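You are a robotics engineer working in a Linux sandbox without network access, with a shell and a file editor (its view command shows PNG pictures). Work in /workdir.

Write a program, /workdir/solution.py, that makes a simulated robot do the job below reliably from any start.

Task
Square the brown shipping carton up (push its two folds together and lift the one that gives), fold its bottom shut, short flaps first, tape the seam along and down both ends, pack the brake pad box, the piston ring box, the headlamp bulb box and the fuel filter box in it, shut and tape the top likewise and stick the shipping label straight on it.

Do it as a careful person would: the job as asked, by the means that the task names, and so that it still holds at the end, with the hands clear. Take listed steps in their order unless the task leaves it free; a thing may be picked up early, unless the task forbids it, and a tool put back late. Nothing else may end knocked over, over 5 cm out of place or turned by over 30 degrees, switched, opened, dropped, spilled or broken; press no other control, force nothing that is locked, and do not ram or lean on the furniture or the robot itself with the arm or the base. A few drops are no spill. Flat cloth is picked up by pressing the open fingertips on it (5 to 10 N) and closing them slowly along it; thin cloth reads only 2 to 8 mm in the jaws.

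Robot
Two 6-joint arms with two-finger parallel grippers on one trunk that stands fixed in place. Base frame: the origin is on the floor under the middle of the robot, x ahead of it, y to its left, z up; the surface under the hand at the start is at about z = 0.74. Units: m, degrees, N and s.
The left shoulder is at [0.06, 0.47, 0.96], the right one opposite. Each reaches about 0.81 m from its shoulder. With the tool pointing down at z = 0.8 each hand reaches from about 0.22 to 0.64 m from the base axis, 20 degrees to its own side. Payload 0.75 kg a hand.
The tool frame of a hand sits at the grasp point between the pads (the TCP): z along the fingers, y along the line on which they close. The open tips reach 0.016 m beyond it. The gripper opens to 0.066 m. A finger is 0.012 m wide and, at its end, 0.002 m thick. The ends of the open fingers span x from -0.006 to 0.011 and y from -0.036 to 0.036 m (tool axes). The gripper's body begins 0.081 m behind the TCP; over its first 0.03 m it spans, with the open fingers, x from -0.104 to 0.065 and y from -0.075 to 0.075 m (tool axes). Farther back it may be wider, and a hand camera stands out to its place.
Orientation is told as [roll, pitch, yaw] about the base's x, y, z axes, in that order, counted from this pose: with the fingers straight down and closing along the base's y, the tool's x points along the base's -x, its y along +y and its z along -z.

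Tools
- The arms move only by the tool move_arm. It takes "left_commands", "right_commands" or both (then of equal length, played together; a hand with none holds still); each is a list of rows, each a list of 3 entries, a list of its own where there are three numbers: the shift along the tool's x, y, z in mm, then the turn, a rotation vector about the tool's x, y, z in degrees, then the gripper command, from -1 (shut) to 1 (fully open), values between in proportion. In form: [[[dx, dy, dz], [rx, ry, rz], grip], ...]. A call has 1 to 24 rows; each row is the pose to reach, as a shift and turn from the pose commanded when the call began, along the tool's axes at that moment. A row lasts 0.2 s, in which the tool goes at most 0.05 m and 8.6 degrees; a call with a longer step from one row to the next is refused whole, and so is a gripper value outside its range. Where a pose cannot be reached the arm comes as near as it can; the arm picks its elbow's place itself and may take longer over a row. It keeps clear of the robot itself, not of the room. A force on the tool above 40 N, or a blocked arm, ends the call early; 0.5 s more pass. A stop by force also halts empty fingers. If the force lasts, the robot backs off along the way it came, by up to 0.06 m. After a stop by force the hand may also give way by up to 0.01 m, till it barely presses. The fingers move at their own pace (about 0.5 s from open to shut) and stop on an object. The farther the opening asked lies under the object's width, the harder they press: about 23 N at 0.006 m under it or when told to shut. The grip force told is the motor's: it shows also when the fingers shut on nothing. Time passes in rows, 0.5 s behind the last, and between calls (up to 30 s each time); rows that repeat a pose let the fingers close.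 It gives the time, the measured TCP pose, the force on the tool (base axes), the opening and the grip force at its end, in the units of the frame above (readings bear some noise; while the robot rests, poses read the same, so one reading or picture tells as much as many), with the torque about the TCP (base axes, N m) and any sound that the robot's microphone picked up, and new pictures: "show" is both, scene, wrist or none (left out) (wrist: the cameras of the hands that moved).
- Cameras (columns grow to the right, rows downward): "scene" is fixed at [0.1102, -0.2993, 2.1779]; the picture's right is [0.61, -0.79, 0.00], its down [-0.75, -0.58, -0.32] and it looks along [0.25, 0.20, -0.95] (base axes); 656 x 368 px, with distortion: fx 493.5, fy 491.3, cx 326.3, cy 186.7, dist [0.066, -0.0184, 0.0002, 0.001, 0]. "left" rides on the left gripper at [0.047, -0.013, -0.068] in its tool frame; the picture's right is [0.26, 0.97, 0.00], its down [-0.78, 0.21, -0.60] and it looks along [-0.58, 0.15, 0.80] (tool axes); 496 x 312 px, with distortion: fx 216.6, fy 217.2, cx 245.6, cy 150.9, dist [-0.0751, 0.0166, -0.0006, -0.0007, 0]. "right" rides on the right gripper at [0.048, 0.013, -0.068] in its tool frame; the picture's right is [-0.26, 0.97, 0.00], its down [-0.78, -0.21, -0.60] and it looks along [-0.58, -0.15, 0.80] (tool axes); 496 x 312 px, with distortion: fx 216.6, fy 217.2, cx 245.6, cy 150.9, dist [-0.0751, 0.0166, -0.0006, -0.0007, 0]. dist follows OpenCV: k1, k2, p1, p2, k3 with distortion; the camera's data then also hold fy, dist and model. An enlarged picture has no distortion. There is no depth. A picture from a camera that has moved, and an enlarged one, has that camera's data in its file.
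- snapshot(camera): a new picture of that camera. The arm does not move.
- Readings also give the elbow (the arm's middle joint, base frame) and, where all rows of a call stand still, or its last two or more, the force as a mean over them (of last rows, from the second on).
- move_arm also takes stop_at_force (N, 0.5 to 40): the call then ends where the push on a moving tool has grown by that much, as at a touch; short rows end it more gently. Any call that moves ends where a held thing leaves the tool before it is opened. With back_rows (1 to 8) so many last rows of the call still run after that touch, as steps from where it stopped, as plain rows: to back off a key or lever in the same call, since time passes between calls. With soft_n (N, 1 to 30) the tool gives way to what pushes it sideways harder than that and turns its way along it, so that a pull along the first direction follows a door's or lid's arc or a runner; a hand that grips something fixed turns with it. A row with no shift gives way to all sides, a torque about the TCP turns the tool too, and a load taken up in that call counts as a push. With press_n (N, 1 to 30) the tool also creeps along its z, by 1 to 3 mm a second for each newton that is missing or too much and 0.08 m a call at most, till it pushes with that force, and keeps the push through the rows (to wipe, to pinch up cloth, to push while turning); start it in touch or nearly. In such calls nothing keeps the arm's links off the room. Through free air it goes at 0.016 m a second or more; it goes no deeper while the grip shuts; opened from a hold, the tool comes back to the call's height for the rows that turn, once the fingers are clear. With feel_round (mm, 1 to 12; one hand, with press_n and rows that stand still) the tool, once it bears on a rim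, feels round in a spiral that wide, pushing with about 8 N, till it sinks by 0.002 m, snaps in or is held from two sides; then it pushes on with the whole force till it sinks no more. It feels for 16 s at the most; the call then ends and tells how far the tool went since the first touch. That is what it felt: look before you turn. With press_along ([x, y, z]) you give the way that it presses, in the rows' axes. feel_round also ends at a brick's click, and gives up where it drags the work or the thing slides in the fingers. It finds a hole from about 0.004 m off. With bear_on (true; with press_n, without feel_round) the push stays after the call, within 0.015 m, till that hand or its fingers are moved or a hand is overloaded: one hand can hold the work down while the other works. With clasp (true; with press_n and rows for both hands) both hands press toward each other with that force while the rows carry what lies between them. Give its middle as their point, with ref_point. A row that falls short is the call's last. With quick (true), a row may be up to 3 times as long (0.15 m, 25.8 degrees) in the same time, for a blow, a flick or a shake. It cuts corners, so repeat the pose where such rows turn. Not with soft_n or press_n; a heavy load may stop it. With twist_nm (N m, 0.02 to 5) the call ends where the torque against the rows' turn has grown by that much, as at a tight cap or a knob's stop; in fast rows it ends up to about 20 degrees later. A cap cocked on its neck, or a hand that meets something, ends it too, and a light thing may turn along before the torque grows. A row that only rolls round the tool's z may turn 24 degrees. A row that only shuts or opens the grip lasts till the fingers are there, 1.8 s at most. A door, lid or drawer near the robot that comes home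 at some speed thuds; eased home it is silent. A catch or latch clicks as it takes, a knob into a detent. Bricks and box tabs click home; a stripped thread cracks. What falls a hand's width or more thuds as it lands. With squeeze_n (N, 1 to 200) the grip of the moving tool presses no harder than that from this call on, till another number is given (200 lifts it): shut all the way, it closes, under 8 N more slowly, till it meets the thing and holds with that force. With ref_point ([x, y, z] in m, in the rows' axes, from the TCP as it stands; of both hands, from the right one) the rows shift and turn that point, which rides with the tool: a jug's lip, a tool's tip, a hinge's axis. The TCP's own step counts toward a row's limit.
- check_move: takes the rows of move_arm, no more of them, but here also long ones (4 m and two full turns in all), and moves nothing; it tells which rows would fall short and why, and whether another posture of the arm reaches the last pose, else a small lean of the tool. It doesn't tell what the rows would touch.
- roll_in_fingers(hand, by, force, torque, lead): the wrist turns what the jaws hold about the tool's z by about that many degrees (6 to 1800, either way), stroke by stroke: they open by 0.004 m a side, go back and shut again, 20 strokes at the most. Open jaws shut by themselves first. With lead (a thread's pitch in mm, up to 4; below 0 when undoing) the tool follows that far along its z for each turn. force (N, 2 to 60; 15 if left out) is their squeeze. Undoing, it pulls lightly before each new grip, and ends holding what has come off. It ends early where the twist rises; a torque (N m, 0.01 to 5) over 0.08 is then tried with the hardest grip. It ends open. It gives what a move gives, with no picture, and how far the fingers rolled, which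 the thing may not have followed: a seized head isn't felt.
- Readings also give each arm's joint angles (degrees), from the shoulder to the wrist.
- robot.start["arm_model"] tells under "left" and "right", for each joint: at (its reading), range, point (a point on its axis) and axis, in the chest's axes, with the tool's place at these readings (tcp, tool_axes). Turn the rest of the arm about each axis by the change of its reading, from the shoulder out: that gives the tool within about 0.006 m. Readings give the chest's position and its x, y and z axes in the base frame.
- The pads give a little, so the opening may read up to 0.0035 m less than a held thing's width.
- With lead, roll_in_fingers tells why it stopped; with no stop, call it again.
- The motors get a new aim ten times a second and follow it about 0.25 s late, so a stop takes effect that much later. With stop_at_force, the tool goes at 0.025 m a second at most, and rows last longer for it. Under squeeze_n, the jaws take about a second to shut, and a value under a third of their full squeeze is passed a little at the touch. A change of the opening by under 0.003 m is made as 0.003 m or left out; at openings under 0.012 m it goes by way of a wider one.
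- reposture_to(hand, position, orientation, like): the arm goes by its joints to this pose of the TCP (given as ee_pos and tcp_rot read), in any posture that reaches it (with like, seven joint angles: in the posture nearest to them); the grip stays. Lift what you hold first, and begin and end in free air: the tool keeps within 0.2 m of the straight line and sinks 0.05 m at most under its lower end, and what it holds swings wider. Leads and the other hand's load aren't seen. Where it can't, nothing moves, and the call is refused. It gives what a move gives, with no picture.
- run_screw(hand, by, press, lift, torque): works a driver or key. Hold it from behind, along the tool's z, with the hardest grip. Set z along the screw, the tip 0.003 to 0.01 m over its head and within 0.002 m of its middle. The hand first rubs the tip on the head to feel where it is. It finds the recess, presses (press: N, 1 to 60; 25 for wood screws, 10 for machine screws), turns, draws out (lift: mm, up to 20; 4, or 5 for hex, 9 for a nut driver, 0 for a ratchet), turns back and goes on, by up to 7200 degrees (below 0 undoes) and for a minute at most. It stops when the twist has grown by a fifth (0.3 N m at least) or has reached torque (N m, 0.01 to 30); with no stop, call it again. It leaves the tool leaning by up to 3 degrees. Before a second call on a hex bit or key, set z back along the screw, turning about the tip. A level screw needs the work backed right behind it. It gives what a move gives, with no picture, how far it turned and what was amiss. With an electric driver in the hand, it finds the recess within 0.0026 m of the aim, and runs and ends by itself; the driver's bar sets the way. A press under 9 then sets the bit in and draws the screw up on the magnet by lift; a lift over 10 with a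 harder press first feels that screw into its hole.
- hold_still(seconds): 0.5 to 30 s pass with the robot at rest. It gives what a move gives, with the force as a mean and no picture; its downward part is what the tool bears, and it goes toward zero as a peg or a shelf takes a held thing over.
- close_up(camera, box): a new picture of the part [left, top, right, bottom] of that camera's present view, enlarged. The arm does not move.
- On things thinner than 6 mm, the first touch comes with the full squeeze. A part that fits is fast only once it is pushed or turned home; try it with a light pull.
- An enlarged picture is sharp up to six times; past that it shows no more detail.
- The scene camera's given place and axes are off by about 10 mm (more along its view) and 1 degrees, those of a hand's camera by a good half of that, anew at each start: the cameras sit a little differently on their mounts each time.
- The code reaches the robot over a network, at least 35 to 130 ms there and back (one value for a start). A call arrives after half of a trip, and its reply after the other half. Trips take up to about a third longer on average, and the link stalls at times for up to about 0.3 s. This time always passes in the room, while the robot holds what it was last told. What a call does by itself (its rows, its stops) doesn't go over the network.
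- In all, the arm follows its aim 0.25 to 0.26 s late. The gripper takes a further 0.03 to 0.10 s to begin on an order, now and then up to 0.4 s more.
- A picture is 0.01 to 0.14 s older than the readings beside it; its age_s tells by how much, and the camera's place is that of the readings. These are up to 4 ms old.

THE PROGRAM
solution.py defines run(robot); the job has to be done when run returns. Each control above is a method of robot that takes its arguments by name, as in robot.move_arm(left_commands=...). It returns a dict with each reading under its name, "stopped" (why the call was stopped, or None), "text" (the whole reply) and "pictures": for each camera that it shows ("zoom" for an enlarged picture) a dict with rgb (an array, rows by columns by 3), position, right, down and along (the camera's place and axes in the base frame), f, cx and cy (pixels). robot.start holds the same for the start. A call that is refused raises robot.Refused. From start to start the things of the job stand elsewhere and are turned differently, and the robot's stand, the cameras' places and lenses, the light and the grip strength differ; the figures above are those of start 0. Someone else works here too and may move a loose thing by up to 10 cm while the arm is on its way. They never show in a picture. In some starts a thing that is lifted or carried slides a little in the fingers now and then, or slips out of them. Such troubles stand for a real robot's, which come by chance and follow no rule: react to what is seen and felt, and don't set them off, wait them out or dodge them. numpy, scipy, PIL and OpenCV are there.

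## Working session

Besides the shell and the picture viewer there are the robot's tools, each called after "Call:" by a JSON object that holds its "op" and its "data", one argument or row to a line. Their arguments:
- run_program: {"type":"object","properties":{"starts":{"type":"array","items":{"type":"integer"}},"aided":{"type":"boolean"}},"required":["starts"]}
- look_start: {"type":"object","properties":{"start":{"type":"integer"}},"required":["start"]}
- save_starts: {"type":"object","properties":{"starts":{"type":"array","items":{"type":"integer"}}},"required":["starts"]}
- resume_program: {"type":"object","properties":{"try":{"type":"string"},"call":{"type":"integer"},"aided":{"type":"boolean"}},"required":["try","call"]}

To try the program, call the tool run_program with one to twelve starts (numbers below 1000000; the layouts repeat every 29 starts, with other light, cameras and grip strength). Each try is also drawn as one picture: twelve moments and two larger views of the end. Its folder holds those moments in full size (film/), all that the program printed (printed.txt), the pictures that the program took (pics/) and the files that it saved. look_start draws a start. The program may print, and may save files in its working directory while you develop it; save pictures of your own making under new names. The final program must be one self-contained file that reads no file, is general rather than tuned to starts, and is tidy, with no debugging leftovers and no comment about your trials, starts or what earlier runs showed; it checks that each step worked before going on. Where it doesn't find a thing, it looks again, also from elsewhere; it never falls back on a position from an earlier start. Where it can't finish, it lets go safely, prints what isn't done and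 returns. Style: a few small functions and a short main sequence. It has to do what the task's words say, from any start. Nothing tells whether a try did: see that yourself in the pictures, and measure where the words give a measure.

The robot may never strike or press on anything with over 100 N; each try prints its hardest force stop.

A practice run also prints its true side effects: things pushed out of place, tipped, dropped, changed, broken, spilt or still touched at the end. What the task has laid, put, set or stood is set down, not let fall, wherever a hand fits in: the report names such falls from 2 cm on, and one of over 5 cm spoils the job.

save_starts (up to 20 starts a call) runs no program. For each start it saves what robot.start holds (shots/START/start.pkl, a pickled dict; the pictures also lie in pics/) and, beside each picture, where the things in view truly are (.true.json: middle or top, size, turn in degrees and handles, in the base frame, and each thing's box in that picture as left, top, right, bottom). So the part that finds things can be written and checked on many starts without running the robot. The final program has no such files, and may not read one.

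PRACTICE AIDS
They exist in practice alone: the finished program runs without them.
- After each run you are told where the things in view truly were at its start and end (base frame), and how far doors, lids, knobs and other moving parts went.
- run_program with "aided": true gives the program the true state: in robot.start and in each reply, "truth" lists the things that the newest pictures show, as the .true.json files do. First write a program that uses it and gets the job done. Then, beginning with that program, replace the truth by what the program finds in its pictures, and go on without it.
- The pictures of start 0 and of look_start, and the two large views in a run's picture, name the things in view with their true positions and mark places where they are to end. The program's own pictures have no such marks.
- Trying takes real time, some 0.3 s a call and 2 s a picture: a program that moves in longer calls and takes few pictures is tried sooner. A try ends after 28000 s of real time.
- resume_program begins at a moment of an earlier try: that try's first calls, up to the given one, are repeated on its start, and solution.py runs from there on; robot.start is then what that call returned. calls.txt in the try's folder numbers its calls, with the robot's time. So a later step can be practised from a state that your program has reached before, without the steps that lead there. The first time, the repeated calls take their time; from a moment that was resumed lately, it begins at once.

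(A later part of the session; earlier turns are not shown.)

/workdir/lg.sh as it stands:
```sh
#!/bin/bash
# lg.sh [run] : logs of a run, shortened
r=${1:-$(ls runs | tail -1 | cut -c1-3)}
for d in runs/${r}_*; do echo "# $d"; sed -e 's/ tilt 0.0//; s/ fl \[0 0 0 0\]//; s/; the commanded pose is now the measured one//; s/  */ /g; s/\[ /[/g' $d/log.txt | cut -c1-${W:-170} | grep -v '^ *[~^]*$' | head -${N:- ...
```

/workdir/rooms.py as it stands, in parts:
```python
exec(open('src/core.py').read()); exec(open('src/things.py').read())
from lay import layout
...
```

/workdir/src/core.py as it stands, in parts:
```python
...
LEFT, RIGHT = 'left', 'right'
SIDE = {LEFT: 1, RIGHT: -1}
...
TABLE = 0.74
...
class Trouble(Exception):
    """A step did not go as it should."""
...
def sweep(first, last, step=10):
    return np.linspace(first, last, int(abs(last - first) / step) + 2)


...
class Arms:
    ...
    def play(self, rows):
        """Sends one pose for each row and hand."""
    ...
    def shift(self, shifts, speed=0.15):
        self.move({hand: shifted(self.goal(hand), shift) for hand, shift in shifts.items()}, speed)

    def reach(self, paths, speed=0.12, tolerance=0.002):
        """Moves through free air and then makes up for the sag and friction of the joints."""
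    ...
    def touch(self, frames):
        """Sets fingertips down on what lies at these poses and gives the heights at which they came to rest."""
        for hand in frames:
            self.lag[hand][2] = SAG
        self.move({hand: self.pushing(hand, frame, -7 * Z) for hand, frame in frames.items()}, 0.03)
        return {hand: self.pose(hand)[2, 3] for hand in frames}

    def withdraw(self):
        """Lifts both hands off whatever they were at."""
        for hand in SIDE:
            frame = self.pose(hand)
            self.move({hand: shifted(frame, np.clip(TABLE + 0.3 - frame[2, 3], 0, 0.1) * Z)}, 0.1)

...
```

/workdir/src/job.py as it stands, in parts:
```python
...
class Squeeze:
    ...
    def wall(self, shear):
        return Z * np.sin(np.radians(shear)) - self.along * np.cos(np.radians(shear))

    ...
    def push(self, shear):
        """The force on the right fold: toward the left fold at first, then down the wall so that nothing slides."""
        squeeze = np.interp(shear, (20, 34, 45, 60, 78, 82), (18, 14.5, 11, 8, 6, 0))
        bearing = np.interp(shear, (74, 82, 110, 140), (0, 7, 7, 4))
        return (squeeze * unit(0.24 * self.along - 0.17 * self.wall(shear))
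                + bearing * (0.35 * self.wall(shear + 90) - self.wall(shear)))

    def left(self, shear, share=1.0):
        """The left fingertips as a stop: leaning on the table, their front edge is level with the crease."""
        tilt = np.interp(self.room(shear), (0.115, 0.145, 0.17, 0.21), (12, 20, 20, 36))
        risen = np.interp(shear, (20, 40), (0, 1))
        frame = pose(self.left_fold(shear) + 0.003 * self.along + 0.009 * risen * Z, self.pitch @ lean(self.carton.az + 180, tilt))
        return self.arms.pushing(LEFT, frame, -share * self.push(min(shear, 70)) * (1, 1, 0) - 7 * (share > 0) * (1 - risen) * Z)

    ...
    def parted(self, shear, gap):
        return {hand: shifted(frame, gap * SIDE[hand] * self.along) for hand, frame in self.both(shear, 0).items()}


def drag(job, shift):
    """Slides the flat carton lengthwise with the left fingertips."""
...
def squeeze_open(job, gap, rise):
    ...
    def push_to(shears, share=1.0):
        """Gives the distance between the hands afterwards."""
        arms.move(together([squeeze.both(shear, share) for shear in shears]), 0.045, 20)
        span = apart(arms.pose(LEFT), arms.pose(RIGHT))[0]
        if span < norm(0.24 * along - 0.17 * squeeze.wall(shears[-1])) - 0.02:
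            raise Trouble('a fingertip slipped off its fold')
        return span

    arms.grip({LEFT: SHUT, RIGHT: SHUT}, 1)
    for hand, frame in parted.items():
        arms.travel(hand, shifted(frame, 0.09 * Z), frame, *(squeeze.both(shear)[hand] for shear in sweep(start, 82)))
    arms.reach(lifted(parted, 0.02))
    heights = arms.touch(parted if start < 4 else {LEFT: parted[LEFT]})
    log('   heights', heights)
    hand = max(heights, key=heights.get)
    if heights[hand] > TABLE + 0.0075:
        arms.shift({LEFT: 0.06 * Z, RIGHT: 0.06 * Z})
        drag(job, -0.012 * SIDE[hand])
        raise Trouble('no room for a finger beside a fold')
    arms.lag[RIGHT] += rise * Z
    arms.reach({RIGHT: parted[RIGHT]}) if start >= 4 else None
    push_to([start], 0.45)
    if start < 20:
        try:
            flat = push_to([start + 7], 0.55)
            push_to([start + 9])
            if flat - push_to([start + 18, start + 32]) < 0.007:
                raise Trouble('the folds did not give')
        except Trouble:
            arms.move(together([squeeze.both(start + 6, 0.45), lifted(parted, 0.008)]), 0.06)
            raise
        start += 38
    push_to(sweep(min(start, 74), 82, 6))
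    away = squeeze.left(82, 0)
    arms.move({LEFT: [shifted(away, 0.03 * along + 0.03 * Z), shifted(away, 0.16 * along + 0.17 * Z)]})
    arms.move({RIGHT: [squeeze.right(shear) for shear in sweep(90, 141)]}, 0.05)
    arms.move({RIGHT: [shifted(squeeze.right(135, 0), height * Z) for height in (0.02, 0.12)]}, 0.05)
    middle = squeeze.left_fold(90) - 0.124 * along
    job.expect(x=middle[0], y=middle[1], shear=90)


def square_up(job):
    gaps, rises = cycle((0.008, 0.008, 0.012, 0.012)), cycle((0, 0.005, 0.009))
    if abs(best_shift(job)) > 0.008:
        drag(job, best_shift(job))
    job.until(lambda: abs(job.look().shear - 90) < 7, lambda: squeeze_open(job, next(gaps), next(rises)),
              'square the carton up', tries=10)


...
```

```bash
cd /workdir; N=36 ./lg.sh | sed 's/ g0//g; s/ lying//; s/np.float64//g'
```

```text
# runs/074_start21
== 0 survey call 1 t=0.0
== 1 square_up call 5 t=3.0
7 look (0.498,-0.123,0.747) az 95 sh 2
 9 L [359 37 537] F[1 3 -5] R [-364 136 282] F[0 2 -2] (0.498,-0.123,0.747) az 95 sh 2
 19 reached L [219 1 19] F[-1 -1 2] R [-214 -3 17] F[0 -2 2] (0.498,-0.123,0.747) az 95 sh 2
 21 L [225 5 -4] F[5 4 15] R [-215 5 -7] F[0 2 4] (0.498,-0.123,0.747) az 95 sh 2
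 heights {'left': (0.7431626723726156), 'right': (0.7403408155800905)}
 23 L [208 9 -4] F[11 3 5] R [-206 7 -6] F[-6 3 0] (0.500,-0.114,0.747) az 95 sh 2
 25 L [208 9 -4] F[10 2 4] R [-206 7 8] F[-9 -2 -4] (0.501,-0.115,0.754) az 95 sh 2
 27 L [207 9 -14] F[25 8 6] R [-205 6 3] F[-19 1 -3] (0.502,-0.114,0.757) az 95 sh 9
 29 L [194 9 -47] F[12 -2 -3] R [-196 7 37] F[-13 0 3] (0.504,-0.105,0.792) az 95 sh 34 tilt 0.1
 31 L [176 9 -54] F[13 3 3] R [-182 5 57] F[-8 2 5] (0.510,-0.120,0.822) az 92 sh 58
 33 L [148 8 -66] F[8 2 2] R [-159 6 78] F[-7 4 6] (0.506,-0.102,0.836) az 93 sh 79 tilt 0.1
 35 L [137 9 -67] F[8 3 2] R [-148 7 84] F[-8 5 12] (0.505,-0.090,0.839) az 93 sh 87
 37 L [254 5 49] F[-3 -5 -3] R [-150 8 85] F[-7 3 10] (0.500,-0.088,0.828) az 95 sh 81 tilt 0.2
 39 L [291 4 91] F[-4 -6 -3] R [-150 8 85] F[-6 3 10] (0.500,-0.088,0.828) az 95 sh 81 tilt 0.1
 41 L [261 5 92] F[-3 -5 -1] R [-119 8 84] F[-4 3 12] (0.497,-0.058,0.827) az 95 sh 102
 43 L [232 5 104] F[-2 -6 -2] R [-100 8 67] F[2 0 4] (0.495,-0.029,0.815) az 96 sh 122 tilt 0.1
 45 L [212 6 115] F[-3 -5 -4] R [-90 4 52] F[-3 3 12] (0.497,-0.008,0.803) az 97 sh 135
 47 L [221 7 106] F[-3 -4 -2] R [-83 11 75] F[3 -4 -3] (0.498,-0.018,0.813) az 96 sh 125 tilt 0.1
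 49 L [287 8 93] F[-1 -3 -2] R [-13 12 129] F[1 -2 -3] (0.505,-0.083,0.827) az 96 sh 78 tilt 0.1
 51 L [289 7 93] F[-2 -4 -2] R [-12 12 144] F[10 -10 2] (0.505,-0.085,0.826) az 96 sh 77 tilt 0.1
55 look (0.505,-0.085,0.827) az 96 sh 77
 57 L [289 8 94] F[-1 -2 -1] R [-471 -54 278] F[0 -2 -2] (0.505,-0.085,0.827) az 96 sh 77
 65 reached L [155 0 -53] F[-2 -1 2] R [-159 -2 99] F[1 -2 2] (0.505,-0.085,0.826) az 96 sh 77
 67 L [162 6 -79] F[0 0 2] R [-160 -2 98] F[2 -2 2] (0.505,-0.085,0.826) az 96 sh 77
 heights {'left': (0.7476933126913143)}
 69 L [165 8 -36] F[-4 -5 -3] R [-159 -1 143] F[0 0 -3] (0.505,-0.085,0.826) az 96 sh 77
 71 L [165 9 -36] F[-4 -5 -6] R [-159 -1 143] F[1 -2 -3] (0.505,-0.085,0.826) az 96 sh 77
 75 L [8 0 56] F[-1 0 2] R [-172 -8 179] F[2 -2 -2] (0.500,-0.073,0.793) az 95 sh 35 tilt 0.2
 77 L [12 1 43] F[7 6 1] R [-171 -9 192] F[2 -3 0] (0.500,-0.073,0.78) az 95 sh 25
 79 L [-9 11 43] F[9 7 2] R [-171 -10 192] F[1 -3 -1] (0.499,-0.074,0.78) az 95 sh 25 tilt 0.1
 81 L [-8 -3 81] F[-4 -4 -3] R [-176 -10 185] F[2 -3 -2] (0.499,-0.069,0.788) az 95 sh 32 tilt 0.1
Trying again to square the carton up: no room for a finger beside a fold
 83 L [-8 -3 171] F[-13 -9 1] R [-176 -10 185] F[3 -4 -1] (0.499,-0.069,0.788) az 95 sh 32 tilt 0.1
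 85 L [-8 -3 171] F[-11 -8 1] R [-177 -8 249] F[-7 9 -4] (0.499,-0.069,0.788) az 95 sh 32 tilt 0.1
# runs/074_start25
== 0 survey call 1 t=0.0
== 1 square_up call 4 t=0.0
 6 L [148 142 238] F[0 0 0] R [-700 121 235] F[-1 -1 0] g66 (0.467,-0.085,0.747) az 83 sh 2
 11 L [21 1 23] F[-1 -2 3] R [-700 121 235] F[-1 0 1] g66 (0.467,-0.085,0.747) az 83 sh 2
 13 L [23 2 10] F[-4 -4 13] R [-698 123 235] F[0 0 0] g66 (0.468,-0.087,0.747) az 83 sh 2
 15 L [24 2 9] F[-4 2 9] R [-716 121 235] F[0 -1 0] g66 (0.468,-0.069,0.747) az 83 sh 2
 17 L [28 3 43] F[-2 -2 -3] R [-720 120 235] F[-2 0 1] g66 (0.468,-0.065,0.747) az 83 sh 2
20 look (0.468,-0.065,0.747) az 83 sh 2
 22 L [264 -129 436] F[-1 -2 -2] R [-720 120 235] F[0 1 0] (0.468,-0.065,0.747) az 83 sh 2
 31 reached L [220 2 15] F[-1 0 2] R [-216 -2 12] F[-2 3 3] (0.468,-0.065,0.747) az 83 sh 2
 33 L [222 5 -2] F[-1 1 7] R [-217 1 -4] F[-6 9 21] (0.468,-0.065,0.747) az 83 sh 2
 heights {'left': (0.744858157948885), 'right': (0.7424761735563103)}
 35 L [203 8 -4] F[10 7 12] R [-202 2 -2] F[-3 5 2] (0.468,-0.054,0.747) az 82 sh 2
 37 L [202 4 -4] F[8 4 6] R [-202 1 5] F[-6 0 -6] (0.464,-0.062,0.75) az 83 sh 2
 39 L [201 2 -10] F[18 7 7] R [-201 2 5] F[-14 -1 -4] (0.465,-0.061,0.753) az 84 sh 6
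 41 L [192 2 -39] F[15 5 -1] R [-192 1 35] F[-13 1 0] (0.468,-0.052,0.785) az 84 sh 28 tilt 0.1
 43 L [173 2 -54] F[10 6 2] R [-174 1 58] F[-10 5 4] (0.466,-0.074,0.817) az 83 sh 54 tilt 0.1
 45 L [153 4 -67] F[10 5 3] R [-154 1 74] F[-9 4 6] (0.464,-0.109,0.832) az 82 sh 72 tilt 0.1
 47 L [144 4 -71] F[12 8 2] R [-146 2 79] F[-10 6 11] (0.466,-0.107,0.835) az 81 sh 78 tilt 0.1
 49 L [279 4 108] F[-2 -8 -4] R [-116 5 130] F[-4 4 1] (0.459,-0.128,0.768) az 82 sh 17 tilt 0.1
 51 L [318 5 147] F[-2 -6 -1] R [-116 5 130] F[-4 3 1] (0.459,-0.128,0.768) az 82 sh 17 tilt 0.1
 53 L [318 6 148] F[-2 -7 -2] R [-66 1 123] F[-10 6 -1] (0.459,-0.128,0.768) az 82 sh 17 tilt 0.1
 55 L [318 6 148] F[-2 -5 -2] R [-16 -3 101] F[6 -3 0] (0.459,-0.128,0.768) az 82 sh 17
 57 L [318 6 148] F[-2 -6 -1] R [24 -6 70] F[-2 1 2] (0.459,-0.128,0.768) az 82 sh 17
 59 L [318 6 149] F[-1 -5 -2] R [17 -3 114] F[15 -8 0] (0.459,-0.128,0.768) az 82 sh 17
 61 L [318 7 149] F[-2 -5 -1] R [20 -3 182] F[7 -4 -1] (0.459,-0.128,0.768) az 82 sh 17
 63 L [318 7 149] F[0 -4 -2] R [20 -4 193] F[5 -3 -1] (0.459,-0.128,0.768) az 82 sh 17
66 look (0.459,-0.128,0.768) az 82 sh 17
 68 L [318 7 149] F[-1 -4 -2] R [-208 -71 488] F[1 -1 -2] (0.459,-0.128,0.768) az 82 sh 17
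 77 reached L [216 1 -6] F[-2 -2 2] R [-211 -3 35] F[0 -1 3] (0.459,-0.128,0.768) az 82 sh 17
 79 L [219 7 -25] F[1 1 9] R [-211 -3 35] F[0 -1 2] (0.459,-0.128,0.768) az 82 sh 17
 heights {'left': (0.7434382243227327)}
 82 reached L [219 7 -26] F[2 3 12] R [-211 -3 16] F[1 -1 3] (0.459,-0.128,0.768) az 82 sh 17
 84 L [201 9 -25] F[11 6 6] R [-201 3 15] F[-3 4 3] (0.459,-0.119,0.768) az 81 sh 17
 86 L [197 9 -29] F[6 -2 2] R [-199 3 19] F[-6 0 -3] (0.458,-0.121,0.773) az 82 sh 20
 88 L [195 9 -33] F[18 8 2] R [-198 3 23] F[-16 3 1] (0.459,-0.121,0.777) az 82 sh 23
```

```bash
cd /workdir; python3 - <<'EOF'
s=open('src/job.py').read()
s=s.replace("(20, 34, 45, 60, 78, 82), (18, 14.5, 11, 8, 6, 0))","(20, 34, 45, 60, 72, 84), (18, 14.5, 11, 8, 6, 0))")
s=s.replace("np.interp(shear, (74, 82, 110, 140), (0, 7, 7, 4))","np.interp(shear, (70, 84, 105, 135), (0, 14, 12, 5))")
s=s.replace("+ bearing * (0.35 * self.wall(shear + 90) - self.wall(shear)))","+ min(bearing, 4) * self.wall(shear + 90) - bearing * self.wall(shear))")
s=s.replace("0.009 * risen * Z","0.005 * risen * Z")
a=s.index("    heights = arms.touch(parted if"); b=s.index("    push_to([start], 0.45)")
s=s[:a]+'''    if start < 5:
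        heights = arms.touch(parted)
        hand = max(heights, key=heights.get)
        if heights[hand] > TABLE + 0.008:
            arms.shift({LEFT: 0.07 * Z, RIGHT: 0.07 * Z})
            drag(job, -0.012 * SIDE[hand])
            raise Trouble('no room for a finger beside a fold')
        arms.lag[RIGHT] += rise * Z
    else:
        arms.reach({RIGHT: parted[RIGHT]})
        arms.touch({LEFT: parted[LEFT]})
'''+s[b:]
s=s.replace("sweep(start, 82)))","sweep(start, 86)))").replace("push_to(sweep(min(start, 74), 82, 6))","push_to(sweep(min(start, 80), 86, 6))").replace("away = squeeze.left(82, 0)","away = squeeze.left(86, 0)")
s=s.replace('''sweep(90, 141)]}, 0.05)
''','''sweep(94, 141)]}, 0.05)
    arms.wait(4.5)
''')
open('src/job.py','w').write(s)
c=open('src/core.py').read()
c=c.replace('''    def withdraw(self):''','''    def wait(self, seconds):
        self.play({hand: [self.aim[hand]] * round(seconds / 0.2) for hand in SIDE})

    def withdraw(self):''')
open('src/core.py','w').write(c)
EOF
./b.py -l 2 -s; sed -i 's/tries=10/tries=4/' solution.py
```

```text
(no output)
```

Call:
{"op": "run_program", "data": {
  "starts": [25,10,17,23],
  "aided": true
}}

```text
start 25: the program ran to its end; ended at 119 s after 72 calls; force stops 0; side effects: none; picture: runs/075_start25/film.png
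truly, at the start (base frame, m): brake pad box middle [0.453, -0.349, 0.764], turned -9.0 degrees; brown shipping carton inside top [0.433, 0.005, 0.828], turned -97.0 degrees; piston ring box middle [0.445, -0.448, 0.76], turned -2.0 degrees; headlamp bulb box middle [0.603, -0.361, 0.769], turned -4.0 degrees; fuel filter box middle [0.595, -0.46, 0.768], turned -7.0 degrees; shipping label middle [0.594, 0.409, 0.824], turned -88.0 degrees; brown shipping carton left bottom flap middle [0.392, 0.045, 0.749], turned to 0.0 degrees (shut 90.0, open 0.0); brown shipping carton front bottom flap middle [0.384, 0.011, 0.742], turned to 0.0 degrees (shut 90.0, open 0.0); brown shipping carton left wall middle [0.481, 0.034, 0.749], turned to 2.0 degrees (shut 90.0, open 0.0); brown shipping carton left top flap middle [0.57, 0.023, 0.749], turned to 0.0 degrees (shut 90.0, open 0.0); brown shipping carton back bottom flap middle [0.363, -0.158, 0.752], turned to 0.0 degrees (shut 90.0, open 0.0); brown shipping carton front top flap middle [0.57, -0.012, 0.742], turned to 0.0 degrees (shut 90.0, open 0.0); red tape gun middle [0.538, 0.26, 0.778], turned 2.0 degrees; brown shipping carton back wall middle [0.456, -0.169, 0.752], turned to 178.0 degrees (shut 90.0, open 0.0); laundry basket middle [0.565, -0.845, 0.782], turned -90.0 degrees; orange work t-shirt middle [0.582, -0.843, 0.788], its own corners (two of the hem, then the upper outer ends) [[0.581, -0.715, 0.754], [0.607, -0.851, 0.746], [0.46, -0.74, 0.745], [0.647, -0.764, 0.745]], the middle of its top edge [0.553, -0.972, 0.749], 13% lying open
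truly, at the end (base frame, m): brown shipping carton middle [0.341, 0.083, 0.885], turned -121.0 degrees; brake pad box middle [0.451, -0.353, 0.764], turned -5.0 degrees; brown shipping carton inside top [0.418, 0.037, 0.925], turned -121.0 degrees; piston ring box middle [0.445, -0.449, 0.76], turned -1.0 degrees; headlamp bulb box middle [0.602, -0.361, 0.769], turned -3.0 degrees; fuel filter box middle [0.594, -0.461, 0.768], turned -6.0 degrees; shipping label middle [0.594, 0.409, 0.824], turned -88.0 degrees; brown shipping carton left bottom flap middle [0.475, 0.128, 0.971], turned to 0.0 degrees (shut 90.0, open 0.0); brown shipping carton left wall middle [0.471, 0.131, 0.881], turned to 80.5 degrees (shut 90.0, open 0.0); brown shipping carton front bottom flap middle [0.346, 0.08, 0.979], turned to 0.3 degrees (shut 90.0, open 0.0); brown shipping carton back bottom flap middle [0.479, -0.033, 0.97], turned to -1.2 degrees (shut 90.0, open 0.0); brown shipping carton left top flap middle [0.467, 0.133, 0.791], turned to 0.0 degrees (shut 90.0, open 0.0); brown shipping carton back wall middle [0.474, -0.029, 0.876], turned to 99.5 degrees (shut 90.0, open 0.0); red tape gun middle [0.538, 0.26, 0.778], turned 2.0 degrees; brown shipping carton front top flap middle [0.337, 0.085, 0.792], turned to 0.4 degrees (shut 90.0, open 0.0); brown shipping carton right bottom flap middle [0.348, -0.081, 0.971], turned to -1.3 degrees (shut 90.0, open 0.0)
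truly, parts that move: brown shipping carton left bottom flap turns from 90 (shut) to 0 (open) degrees: 0 at the start, 0 to 0 on the way, 0 at the end; brown shipping carton front bottom flap turns from 90 (shut) to 0 (open) degrees: 0 at the start, 0 to 0.3 on the way, 0.3 at the end; brown shipping carton left wall turns from 90 (shut) to 0 (open) degrees: 2 at the start, 2 to 135 on the way, 80.5 at the end; brown shipping carton left top flap turns from 90 (shut) to 0 (open) degrees: 0 at the start, 0 to 0 on the way, 0 at the end; brown shipping carton back bottom flap turns from 90 (shut) to 0 (open) degrees: 0 at the start, -4.4 to 0 on the way, -1.2 at the end; brown shipping carton front top flap turns from 90 (shut) to 0 (open) degrees: 0 at the start, 0 to 0.4 on the way, 0.4 at the end; brown shipping carton back wall turns from 90 (shut) to 0 (open) degrees: 178 at the start, 45 to 178 on the way, 99.5 at the end; brown shipping carton back top flap turns from 90 (shut) to 0 (open) degrees: 0 at the start, 0 to 0.2 on the way, 0.2 at the end

start 10: the program ran to its end; ended at 88 s after 53 calls; force stops 0; side effects: none; picture: runs/075_start10/film.png
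truly, at the start (base frame, m): brake pad box middle [0.42, -0.367, 0.764], turned -95.0 degrees; brown shipping carton inside top [0.367, 0.024, 0.828], turned -86.0 degrees; piston ring box middle [0.32, -0.365, 0.76], turned -88.0 degrees; headlamp bulb box middle [0.417, -0.517, 0.769], turned -90.0 degrees; fuel filter box middle [0.317, -0.515, 0.768], turned -93.0 degrees; shipping label middle [0.504, 0.408, 0.824], turned -92.0 degrees; brown shipping carton left bottom flap middle [0.319, 0.056, 0.749], turned to 0.0 degrees (shut 90.0, open 0.0); brown shipping carton front bottom flap middle [0.318, 0.02, 0.742], turned to 0.0 degrees (shut 90.0, open 0.0); brown shipping carton back bottom flap middle [0.33, -0.149, 0.752], turned to 0.0 degrees (shut 90.0, open 0.0); brown shipping carton left wall middle [0.409, 0.062, 0.749], turned to 2.0 degrees (shut 90.0, open 0.0); brown shipping carton back wall middle [0.423, -0.143, 0.752], turned to 178.0 degrees (shut 90.0, open 0.0); brown shipping carton left top flap middle [0.499, 0.068, 0.749], turned to 0.0 degrees (shut 90.0, open 0.0); brown shipping carton back top flap middle [0.517, -0.136, 0.752], turned to 0.0 degrees (shut 90.0, open 0.0); brown shipping carton front top flap middle [0.505, 0.033, 0.742], turned to 0.0 degrees (shut 90.0, open 0.0); red tape gun middle [0.438, 0.263, 0.778], turned -2.0 degrees; spares board middle [0.368, -0.451, 0.75], turned 179.0 degrees
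truly, at the end (base frame, m): brown shipping carton middle [0.276, 0.084, 0.876], turned -125.0 degrees; brake pad box middle [0.42, -0.367, 0.764], turned -95.0 degrees; brown shipping carton inside top [0.347, 0.034, 0.921], turned -125.0 degrees; piston ring box middle [0.32, -0.365, 0.76], turned -88.0 degrees; headlamp bulb box middle [0.417, -0.517, 0.769], turned -90.0 degrees; fuel filter box middle [0.317, -0.515, 0.768], turned -93.0 degrees; shipping label middle [0.504, 0.408, 0.824], turned -92.0 degrees; brown shipping carton left bottom flap middle [0.411, 0.126, 0.966], turned to 1.4 degrees (shut 90.0, open 0.0); brown shipping carton left wall middle [0.411, 0.127, 0.876], turned to 83.8 degrees (shut 90.0, open 0.0); brown shipping carton left top flap middle [0.411, 0.126, 0.787], turned to 1.5 degrees (shut 90.0, open 0.0); brown shipping carton front bottom flap middle [0.276, 0.084, 0.97], turned to 0.2 degrees (shut 90.0, open 0.0); red tape gun middle [0.438, 0.263, 0.778], turned -2.0 degrees; brown shipping carton front top flap middle [0.276, 0.084, 0.783], turned to 0.4 degrees (shut 90.0, open 0.0); tape board middle [0.441, 0.328, 0.75], turned -92.0 degrees; brown shipping carton back wall middle [0.407, -0.03, 0.876], turned to 96.2 degrees (shut 90.0, open 0.0); brown shipping carton back bottom flap middle [0.408, -0.03, 0.97], turned to -1.4 degrees (shut 90.0, open 0.0)
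truly, parts that move: brown shipping carton left bottom flap turns from 90 (shut) to 0 (open) degrees: 0 at the start, 0 to 3.9 on the way, 1.4 at the end; brown shipping carton front bottom flap turns from 90 (shut) to 0 (open) degrees: 0 at the start, 0 to 0.2 on the way, 0.2 at the end; brown shipping carton back bottom flap turns from 90 (shut) to 0 (open) degrees: 0 at the start, -1.5 to 0 on the way, -1.4 at the end; brown shipping carton left wall turns from 90 (shut) to 0 (open) degrees: 2 at the start, 2 to 135 on the way, 83.8 at the end; brown shipping carton back wall turns from 90 (shut) to 0 (open) degrees: 178 at the start, 45 to 178 on the way, 96.2 at the end; brown shipping carton left top flap turns from 90 (shut) to 0 (open) degrees: 0 at the start, 0 to 1.8 on the way, 1.5 at the end; brown shipping carton back top flap turns from 90 (shut) to 0 (open) degrees: 0 at the start, 0 to 0.1 on the way, 0.1 at the end; brown shipping carton front top flap turns from 90 (shut) to 0 (open) degrees: 0 at the start, 0 to 0.4 on the way, 0.4 at the end

start 17: the program ran to its end; ended at 87 s after 54 calls; force stops 0; side effects: none; picture: runs/075_start17/film.png
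truly, at the start (base frame, m): brake pad box middle [0.406, -0.43, 0.764], turned 56.0 degrees; brown shipping carton inside top [0.426, 0.155, 0.828], turned -94.0 degrees; piston ring box middle [0.492, -0.48, 0.76], turned 63.0 degrees; headlamp bulb box middle [0.481, -0.3, 0.769], turned 61.0 degrees; fuel filter box middle [0.568, -0.35, 0.768], turned 58.0 degrees; shipping label middle [0.539, 0.524, 0.824], turned -90.0 degrees; brown shipping carton back bottom flap middle [0.364, -0.011, 0.752], turned to 0.0 degrees (shut 90.0, open 0.0); brown shipping carton front bottom flap middle [0.377, 0.159, 0.742], turned to 0.0 degrees (shut 90.0, open 0.0); brown shipping carton left bottom flap middle [0.383, 0.193, 0.749], turned to 0.0 degrees (shut 90.0, open 0.0); brown shipping carton back wall middle [0.458, -0.018, 0.752], turned to 178.0 degrees (shut 90.0, open 0.0); brown shipping carton left wall middle [0.473, 0.187, 0.749], turned to 2.0 degrees (shut 90.0, open 0.0); brown shipping carton back top flap middle [0.551, -0.024, 0.752], turned to 0.0 degrees (shut 90.0, open 0.0); spares board middle [0.492, -0.381, 0.75], turned -30.0 degrees; brown shipping carton left top flap middle [0.562, 0.18, 0.749], turned to 0.0 degrees (shut 90.0, open 0.0); brown shipping carton front top flap middle [0.564, 0.145, 0.742], turned to 0.0 degrees (shut 90.0, open 0.0)
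truly, at the end (base frame, m): brown shipping carton middle [0.312, 0.111, 0.876], turned -124.0 degrees; brake pad box middle [0.406, -0.43, 0.764], turned 56.0 degrees; brown shipping carton inside top [0.384, 0.062, 0.921], turned -124.0 degrees; headlamp bulb box middle [0.481, -0.3, 0.769], turned 61.0 degrees; fuel filter box middle [0.568, -0.35, 0.768], turned 58.0 degrees; shipping label middle [0.539, 0.524, 0.824], turned -90.0 degrees; red tape gun middle [0.477, 0.377, 0.778], turned 0.0 degrees; brown shipping carton left bottom flap middle [0.439, 0.147, 0.966], turned to 0.0 degrees (shut 90.0, open 0.0); brown shipping carton left wall middle [0.439, 0.147, 0.876], turned to 75.6 degrees (shut 90.0, open 0.0); brown shipping carton back bottom flap middle [0.428, -0.019, 0.97], turned to -0.7 degrees (shut 90.0, open 0.0); brown shipping carton right bottom flap middle [0.302, -0.054, 0.966], turned to 1.2 degrees (shut 90.0, open 0.0); brown shipping carton left top flap middle [0.439, 0.147, 0.787], turned to 0.0 degrees (shut 90.0, open 0.0); tape board middle [0.479, 0.442, 0.75], turned -90.0 degrees; brown shipping carton back wall middle [0.428, -0.018, 0.876], turned to 104.4 degrees (shut 90.0, open 0.0); brown shipping carton right wall middle [0.301, -0.054, 0.876], turned to 75.6 degrees (shut 90.0, open 0.0); brown shipping carton front bottom flap middle [0.313, 0.111, 0.97], turned to 0.2 degrees (shut 90.0, open 0.0)
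truly, parts that move: brown shipping carton back bottom flap turns from 90 (shut) to 0 (open) degrees: 0 at the start, -0.7 to 0.1 on the way, -0.7 at the end; brown shipping carton front bottom flap turns from 90 (shut) to 0 (open) degrees: 0 at the start, 0 to 0.2 on the way, 0.2 at the end; brown shipping carton left bottom flap turns from 90 (shut) to 0 (open) degrees: 0 at the start, 0 to 0 on the way, 0 at the end; brown shipping carton back wall turns from 90 (shut) to 0 (open) degrees: 178 at the start, 45 to 178 on the way, 104.4 at the end; brown shipping carton left wall turns from 90 (shut) to 0 (open) degrees: 2 at the start, 2 to 135 on the way, 75.6 at the end; brown shipping carton back top flap turns from 90 (shut) to 0 (open) degrees: 0 at the start, 0 to 0.1 on the way, 0.1 at the end; brown shipping carton left top flap turns from 90 (shut) to 0 (open) degrees: 0 at the start, 0 to 0 on the way, 0 at the end; brown shipping carton front top flap turns from 90 (shut) to 0 (open) degrees: 0 at the start, 0 to 0.1 on the way, 0.1 at the end

start 23: the program ran to its end; ended at 73 s after 48 calls; force stops 1, the hardest at 40 N; side effects: spares carton back is still touched; spares carton left is still touched; picture: runs/075_start23/film.png
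truly, at the start (base frame, m): brake pad box middle [0.351, -0.218, 0.764], turned -3.0 degrees; brown shipping carton inside top [0.329, 0.138, 0.828], turned -69.0 degrees; piston ring box middle [0.352, -0.318, 0.76], turned 4.0 degrees; headlamp bulb box middle [0.501, -0.216, 0.769], turned 2.0 degrees; fuel filter box middle [0.502, -0.316, 0.768], turned -1.0 degrees; shipping label middle [0.493, 0.557, 0.824], turned -90.0 degrees; brown shipping carton back bottom flap middle [0.344, -0.039, 0.752], turned to 0.0 degrees (shut 90.0, open 0.0); brown shipping carton left bottom flap middle [0.275, 0.155, 0.749], turned to 0.0 degrees (shut 90.0, open 0.0); brown shipping carton left wall middle [0.359, 0.186, 0.749], turned to 2.0 degrees (shut 90.0, open 0.0); brown shipping carton front bottom flap middle [0.283, 0.12, 0.742], turned to 0.0 degrees (shut 90.0, open 0.0); brown shipping carton back wall middle [0.431, -0.005, 0.752], turned to 178.0 degrees (shut 90.0, open 0.0); brown shipping carton left top flap middle [0.443, 0.218, 0.749], turned to 0.0 degrees (shut 90.0, open 0.0); brown shipping carton front top flap middle [0.459, 0.187, 0.742], turned to 0.0 degrees (shut 90.0, open 0.0); spares board middle [0.436, -0.267, 0.75], turned -89.0 degrees; brown shipping carton back top flap middle [0.519, 0.028, 0.752], turned to 0.0 degrees (shut 90.0, open 0.0); red tape gun middle [0.433, 0.41, 0.778], turned 0.0 degrees
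truly, at the end (base frame, m): brown shipping carton middle [0.458, 0.08, 0.742], turned -61.0 degrees; brake pad box middle [0.351, -0.218, 0.764], turned -3.0 degrees; brown shipping carton inside top [0.418, 0.058, 0.829], turned -61.0 degrees; piston ring box middle [0.352, -0.318, 0.76], turned 4.0 degrees; headlamp bulb box middle [0.501, -0.216, 0.769], turned 2.0 degrees; fuel filter box middle [0.502, -0.316, 0.768], turned -1.0 degrees; shipping label middle [0.493, 0.558, 0.824], turned -90.0 degrees; brown shipping carton left wall middle [0.414, 0.159, 0.823], turned to 68.3 degrees (shut 90.0, open 0.0); brown shipping carton left bottom flap middle [0.336, 0.114, 0.823], turned to 1.3 degrees (shut 90.0, open 0.0); brown shipping carton back wall middle [0.488, 0.025, 0.904], turned to 111.7 degrees (shut 90.0, open 0.0); brown shipping carton right bottom flap middle [0.453, -0.098, 0.822], turned to -0.0 degrees (shut 90.0, open 0.0); brown shipping carton left top flap middle [0.493, 0.202, 0.823], turned to 1.0 degrees (shut 90.0, open 0.0); brown shipping carton back bottom flap middle [0.406, -0.021, 0.904], turned to 0.0 degrees (shut 90.0, open 0.0); brown shipping carton right top flap middle [0.61, -0.011, 0.822], turned to 0.5 degrees (shut 90.0, open 0.0); brown shipping carton front bottom flap middle [0.375, 0.034, 0.742], turned to 0.1 degrees (shut 90.0, open 0.0); brown shipping carton back top flap middle [0.57, 0.07, 0.904], turned to 0.0 degrees (shut 90.0, open 0.0)
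truly, parts that move: brown shipping carton back bottom flap turns from 90 (shut) to 0 (open) degrees: 0 at the start, 0 to 0 on the way, 0 at the end; brown shipping carton left bottom flap turns from 90 (shut) to 0 (open) degrees: 0 at the start, 0 to 1.3 on the way, 1.3 at the end; brown shipping carton left wall turns from 90 (shut) to 0 (open) degrees: 2 at the start, 2 to 72.9 on the way, 68.3 at the end; brown shipping carton front bottom flap turns from 90 (shut) to 0 (open) degrees: 0 at the start, 0 to 0.1 on the way, 0.1 at the end; brown shipping carton back wall turns from 90 (shut) to 0 (open) degrees: 178 at the start, 107.1 to 178 on the way, 111.7 at the end; brown shipping carton left top flap turns from 90 (shut) to 0 (open) degrees: 0 at the start, -0.2 to 1 on the way, 1 at the end; brown shipping carton front top flap turns from 90 (shut) to 0 (open) degrees: 0 at the start, 0 to 0.7 on the way, 0.1 at the end; brown shipping carton back top flap turns from 90 (shut) to 0 (open) degrees: 0 at the start, 0 to 0 on the way, 0 at the end
```

```bash
cd /workdir; N=36 ./lg.sh | sed 's/ g0//g; s/ lying//; s/np.float64//g'
```

```text
# runs/075_start10
== 0 survey call 1 t=0.0
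== 1 square_up call 6 t=5.1
14 look (0.417,-0.054,0.747) az 94 sh 2
34 look (0.427,-0.074,0.828) az 95 sh 90 tilt 0.1
== 2 stand_up call 34 t=60.1
36 look (0.427,-0.074,0.828) az 95 sh 90 tilt 0.1
53 look (0.341,0.027,0.876) az 55 sh 84 up tilt 0.1 fl [0 1 -1 0]
== end call 53 t 88.0
# runs/075_start17
== 0 survey call 1 t=0.0
== 1 square_up call 6 t=3.2
15 look (0.459,0.024,0.747) az 88 sh 2
35 look (0.467,0.004,0.828) az 88 sh 91 tilt 0.1
== 2 stand_up call 35 t=61.2
37 look (0.467,0.004,0.828) az 88 sh 91 tilt 0.1
54 look (0.370,0.047,0.876) az 56 sh 76 up tilt 0.1 fl [1 0 -1 0]
== end call 54 t 86.4
# runs/075_start23
== 0 survey call 1 t=0.0
== 1 square_up call 6 t=6.3
14 look (0.399,0.080,0.747) az 111 sh 2
Trying again to square the carton up: a fingertip slipped off its fold
32 look (0.396,0.089,0.747) az 110 sh 2
 NOTE 47 stopped in row 16 (right hand): the arm was blocked (hand on something outside)
Trying again to square the carton up: stopped in row 16 (right hand): the arm was blocked (hand on something outside)
 NOTE 48 stopped in row 5 (left hand): the force on the tool passed its limit at 40 N (the readings are from after the stop)
 File "solution.py", line 225, in play
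 self.call('move_arm', rows, **commands)
 File "solution.py", line 213, in call
 raise Trouble(self.reading['stopped'])
<run_path>.Trouble: stopped in row 5 (left hand): the force on the tool passed its limit at 40 N (the readings are from after the stop)
== end call 48 t 72.8
# runs/075_start25
== 0 survey call 1 t=0.0
== 1 square_up call 4 t=0.0
12 look (0.467,-0.085,0.747) az 83 sh 2
Trying again to square the carton up: no room for a finger beside a fold
32 look (0.469,-0.069,0.747) az 82 sh 2 tilt 0.1
52 look (0.478,-0.079,0.829) az 83 sh 90 tilt 0.1
== 2 stand_up call 52 t=90.7
54 look (0.478,-0.079,0.829) az 83 sh 90 tilt 0.1
72 look (0.408,0.027,0.881) az 59 sh 80 up tilt 3.1 fl [-1 0 -1 0]
== end call 72 t 118.3
```

```bash
cd /workdir; sed -i 's/d = glob.glob(f.\/workdir\/runs\/{int(a.r\[0\]):03d}_\*.)\[0\]/n, _, st = a.r[0].partition(":"); d = glob.glob(f"\/workdir\/runs\/{int(n):03d}_" + (f"start{st}" if st else "*"))[0]/' b.py; ./b.py -r 75:17 2 -l 2 -v stand_up -c 3; cat e8.py | head -60
```

```text
resume 075_start17 call 35
def pinch(C, back=0):
    R = aim(V(0,-1,1), x=-Y)
    return C @ pose(V(-.122,.03,-.133+.02-back), R)
def run(robot):
    b = begin(robot)
    b.snap('scene'); C=carton_truth(b); rep(b,'start')
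    C=pose(C[:3,3],rot(Z,azim(C[:3,2]))@np.column_stack([Y,Z,X]))
    b.hand(right=.2,rest=1)
    b.move(right=shifted(b.cmd['right'],V(0,-.03,.03)))
    T=shifted(pinch(C,.06),V(0,-.04,.06)); b.jump('right',T,like=ik('right',T)[0])
    b.go(right=pinch(C,.05))
    b.go(right=pinch(C),v=.08); b.hand(right=-1)
    U=pose(V(.47,0,.89),C[:3,:3])
    b.move(right=pinch(U),v=.08)
    E=standing(V(.42,.06,.915),62)
    b.move(right=[pinch(shifted(blend(U,E,s),Z*.045*np.sin(s*np.pi))) for s in np.linspace(0,1,9)[1:]],w=30,show='scene'); rep(b,'turned',b.q('right'))
    E[2,3]=.74+.137+.008
    b.move(right=pinch(E),v=.04,show='scene'); rep(b,'down')
    b.hand(right=0)
    b.move(right=pinch(E,.06),show='scene'); rep(b,'off')
    C=carton_truth(b); c=C[:3,3]; az=azim(C[:3,0]); a=heading(az); n=np.cross(Z,a)
    R=dict(right=lean(az,15), left=lean(az+180,10))
    def P(al,r=.055,dz=0): return {h: tip(c+SIDE[h]*a*.122+Z*(.047+dz)+r*(-SIDE[h]*a*np.sin(np.radians(al))+Z*np.cos(np.radians(al))),R[h]) for h in HANDS}
    b.move(right=P(-25,dz=.08)['right'],grip=dict(right=-1))
    T=P(-25,dz=.06)['left']; log(ik('left',T)); b.hand(left=-1); b.jump('left',T,like=ik('left',T)[0])
    b.go(**P(-25)); b.snap('scene'); rep(b,'ready')
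    def sweep(a0,a1): return paths([P(x) for x in np.linspace(a0,a1,int(abs(a1-a0)/10)+2)[1:]])
    last=-25
    for al in (10,30,50,70,90,110,130,150):
        r=b.move(**sweep(last,al),v=.08,show='scene'); rep(b,al); last=al
        if r['stopped']: break
    for k in range(3):
        b.move(**{h:shifted(b.cmd[h],Z*.04) for h in HANDS},show='scene'); rep(b,'up')
    b.call('hold_still',seconds=20); b.snap('scene'); rep(b,'20s')
    b.see(c,.3,'b')
    b.dump()
```

Call:
{"op": "resume_program", "data": {
  "try": "075_start17",
  "call": 35,
  "aided": true
}}

```text
start 17: the program ran to its end; ended at 95 s after 46 calls; force stops 0; side effects: none; picture: runs/076_start17/film.png
truly, at the start (base frame, m): brake pad box middle [0.406, -0.43, 0.764], turned 56.0 degrees; brown shipping carton inside top [0.426, 0.155, 0.828], turned -94.0 degrees; piston ring box middle [0.492, -0.48, 0.76], turned 63.0 degrees; headlamp bulb box middle [0.481, -0.3, 0.769], turned 61.0 degrees; fuel filter box middle [0.568, -0.35, 0.768], turned 58.0 degrees; shipping label middle [0.539, 0.524, 0.824], turned -90.0 degrees; brown shipping carton back bottom flap middle [0.364, -0.011, 0.752], turned to 0.0 degrees (shut 90.0, open 0.0); brown shipping carton front bottom flap middle [0.377, 0.159, 0.742], turned to 0.0 degrees (shut 90.0, open 0.0); brown shipping carton left bottom flap middle [0.383, 0.193, 0.749], turned to 0.0 degrees (shut 90.0, open 0.0); brown shipping carton back wall middle [0.458, -0.018, 0.752], turned to 178.0 degrees (shut 90.0, open 0.0); brown shipping carton left wall middle [0.473, 0.187, 0.749], turned to 2.0 degrees (shut 90.0, open 0.0); brown shipping carton back top flap middle [0.551, -0.024, 0.752], turned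 to 0.0 degrees (shut 90.0, open 0.0); spares board middle [0.492, -0.381, 0.75], turned -30.0 degrees; brown shipping carton left top flap middle [0.562, 0.18, 0.749], turned to 0.0 degrees (shut 90.0, open 0.0); brown shipping carton front top flap middle [0.564, 0.145, 0.742], turned to 0.0 degrees (shut 90.0, open 0.0)
truly, at the end (base frame, m): brown shipping carton middle [0.314, 0.111, 0.876], turned -125.0 degrees; brake pad box middle [0.406, -0.43, 0.764], turned 56.0 degrees; brown shipping carton inside top [0.386, 0.062, 0.921], turned -125.0 degrees; headlamp bulb box middle [0.481, -0.3, 0.769], turned 61.0 degrees; fuel filter box middle [0.568, -0.35, 0.768], turned 58.0 degrees; shipping label middle [0.539, 0.524, 0.824], turned -90.0 degrees; red tape gun middle [0.477, 0.377, 0.778], turned 0.0 degrees; brown shipping carton left bottom flap middle [0.441, 0.146, 0.966], turned to 0.0 degrees (shut 90.0, open 0.0); brown shipping carton left wall middle [0.441, 0.146, 0.876], turned to 75.7 degrees (shut 90.0, open 0.0); brown shipping carton back bottom flap middle [0.429, -0.019, 0.97], turned to -0.8 degrees (shut 90.0, open 0.0); brown shipping carton right bottom flap middle [0.302, -0.053, 0.966], turned to 1.1 degrees (shut 90.0, open 0.0); brown shipping carton left top flap middle [0.441, 0.146, 0.787], turned to 0.0 degrees (shut 90.0, open 0.0); tape board middle [0.479, 0.442, 0.75], turned -90.0 degrees; brown shipping carton back wall middle [0.429, -0.019, 0.876], turned to 104.3 degrees (shut 90.0, open 0.0); brown shipping carton right wall middle [0.302, -0.054, 0.876], turned to 75.7 degrees (shut 90.0, open 0.0); brown shipping carton front bottom flap middle [0.314, 0.111, 0.97], turned to 0.2 degrees (shut 90.0, open 0.0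)
truly, parts that move: brown shipping carton back bottom flap turns from 90 (shut) to 0 (open) degrees: 0 at the start, -0.8 to 0.1 on the way, -0.8 at the end; brown shipping carton front bottom flap turns from 90 (shut) to 0 (open) degrees: 0 at the start, 0 to 0.2 on the way, 0.2 at the end; brown shipping carton left bottom flap turns from 90 (shut) to 0 (open) degrees: 0 at the start, 0 to 0 on the way, 0 at the end; brown shipping carton back wall turns from 90 (shut) to 0 (open) degrees: 178 at the start, 45 to 178 on the way, 104.3 at the end; brown shipping carton left wall turns from 90 (shut) to 0 (open) degrees: 2 at the start, 2 to 135 on the way, 75.7 at the end; brown shipping carton back top flap turns from 90 (shut) to 0 (open) degrees: 0 at the start, 0 to 0.1 on the way, 0.1 at the end; brown shipping carton left top flap turns from 90 (shut) to 0 (open) degrees: 0 at the start, 0 to 0 on the way, 0 at the end; brown shipping carton front top flap turns from 90 (shut) to 0 (open) degrees: 0 at the start, 0 to 0.1 on the way, 0.1 at the end
```

```bash
cd /workdir; N=36 ./lg.sh | sed 's/ L \[.*\] g0 R/ R/; s/np.float64//g'
```

```text
# runs/076_start17
== 2 stand_up call 36 t=61.4
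37 look (0.467,0.004,0.828) az 88 sh 91 lying tilt 0.1
 39 R [-271 -70 479] F[0 0 -3] g46 (0.467,0.004,0.828) az 88 sh 91 lying tilt 0.1
 47 reached R [-123 141 61] F[-3 2 2] g46 (0.467,0.004,0.829) az 88 sh 91 lying
 51 reached R [-115 113 22] F[-4 2 2] g46 (0.472,0.001,0.829) az 91 sh 90 lying
 53 R [-119 112 22] F[-2 1 1] g2 (0.477,0.004,0.828) az 89 sh 88 lying fl [2 0 0 0]
 55 R [-117 112 71] F[1 0 -5] g2 (0.476,-0.001,0.852) az 89 sh 78 lying tilt 0.4 fl [2 0 0 0]
 57 R [-120 106 101] F[0 0 -4] g2 (0.465,-0.000,0.868) az 83 sh 77 lying tilt 11.3
 59 R [-122 96 130] F[0 0 -4] g2 (0.451,0.005,0.883) az 79 sh 77 lying tilt 22.4 fl [-1 0 0 0]
 61 R [-123 83 157] F[-1 1 -4] g2 (0.436,0.009,0.895) az 75 sh 76 lying tilt 33.5 fl [-2 0 0 0]
 63 R [-123 65 135] F[-7 2 -4] g2 (0.416,0.014,0.907) az 73 sh 71 up tilt 45.0 fl [-2 0 0 0]
 65 R [-124 45 146] F[-7 3 -4] g2 (0.401,0.022,0.91) az 69 sh 72 up tilt 33.6 fl [-3 0 0 0]
 67 R [-124 24 150] F[-7 2 -4] g2 (0.388,0.028,0.907) az 64 sh 72 up tilt 21.7 fl [-4 0 0 0]
 69 R [-123 1 153] F[0 0 1] g2 (0.374,0.036,0.903) az 60 sh 73 up tilt 11.3 fl [-6 0 0 0]
 71 R [-118 -22 145] F[2 0 1] g2 (0.363,0.040,0.893) az 55 sh 74 up tilt 8.2 fl [-6 0 0 0]
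 73 R [-124 -21 125] F[1 -1 3] g2 (0.367,0.044,0.883) az 55 sh 75 up tilt 3.2 fl [-2 0 0 0]
 75 R [-127 -20 111] F[0 0 4] g2 (0.368,0.046,0.876) az 55 sh 75 up tilt 0.2 fl [1 0 0 0]
 77 R [-128 -17 111] F[0 0 4] g39 (0.371,0.046,0.876) az 55 sh 76 up tilt 0.1 fl [1 0 0 0]
 79 R [-142 -71 156] F[-2 1 -2] g39 (0.371,0.046,0.876) az 55 sh 76 up tilt 0.1 fl [1 0 -1 0]
81 look (0.371,0.046,0.876) az 55 sh 76 up tilt 0.1 fl [1 0 -1 0]
== end call 81 t 94.5
```

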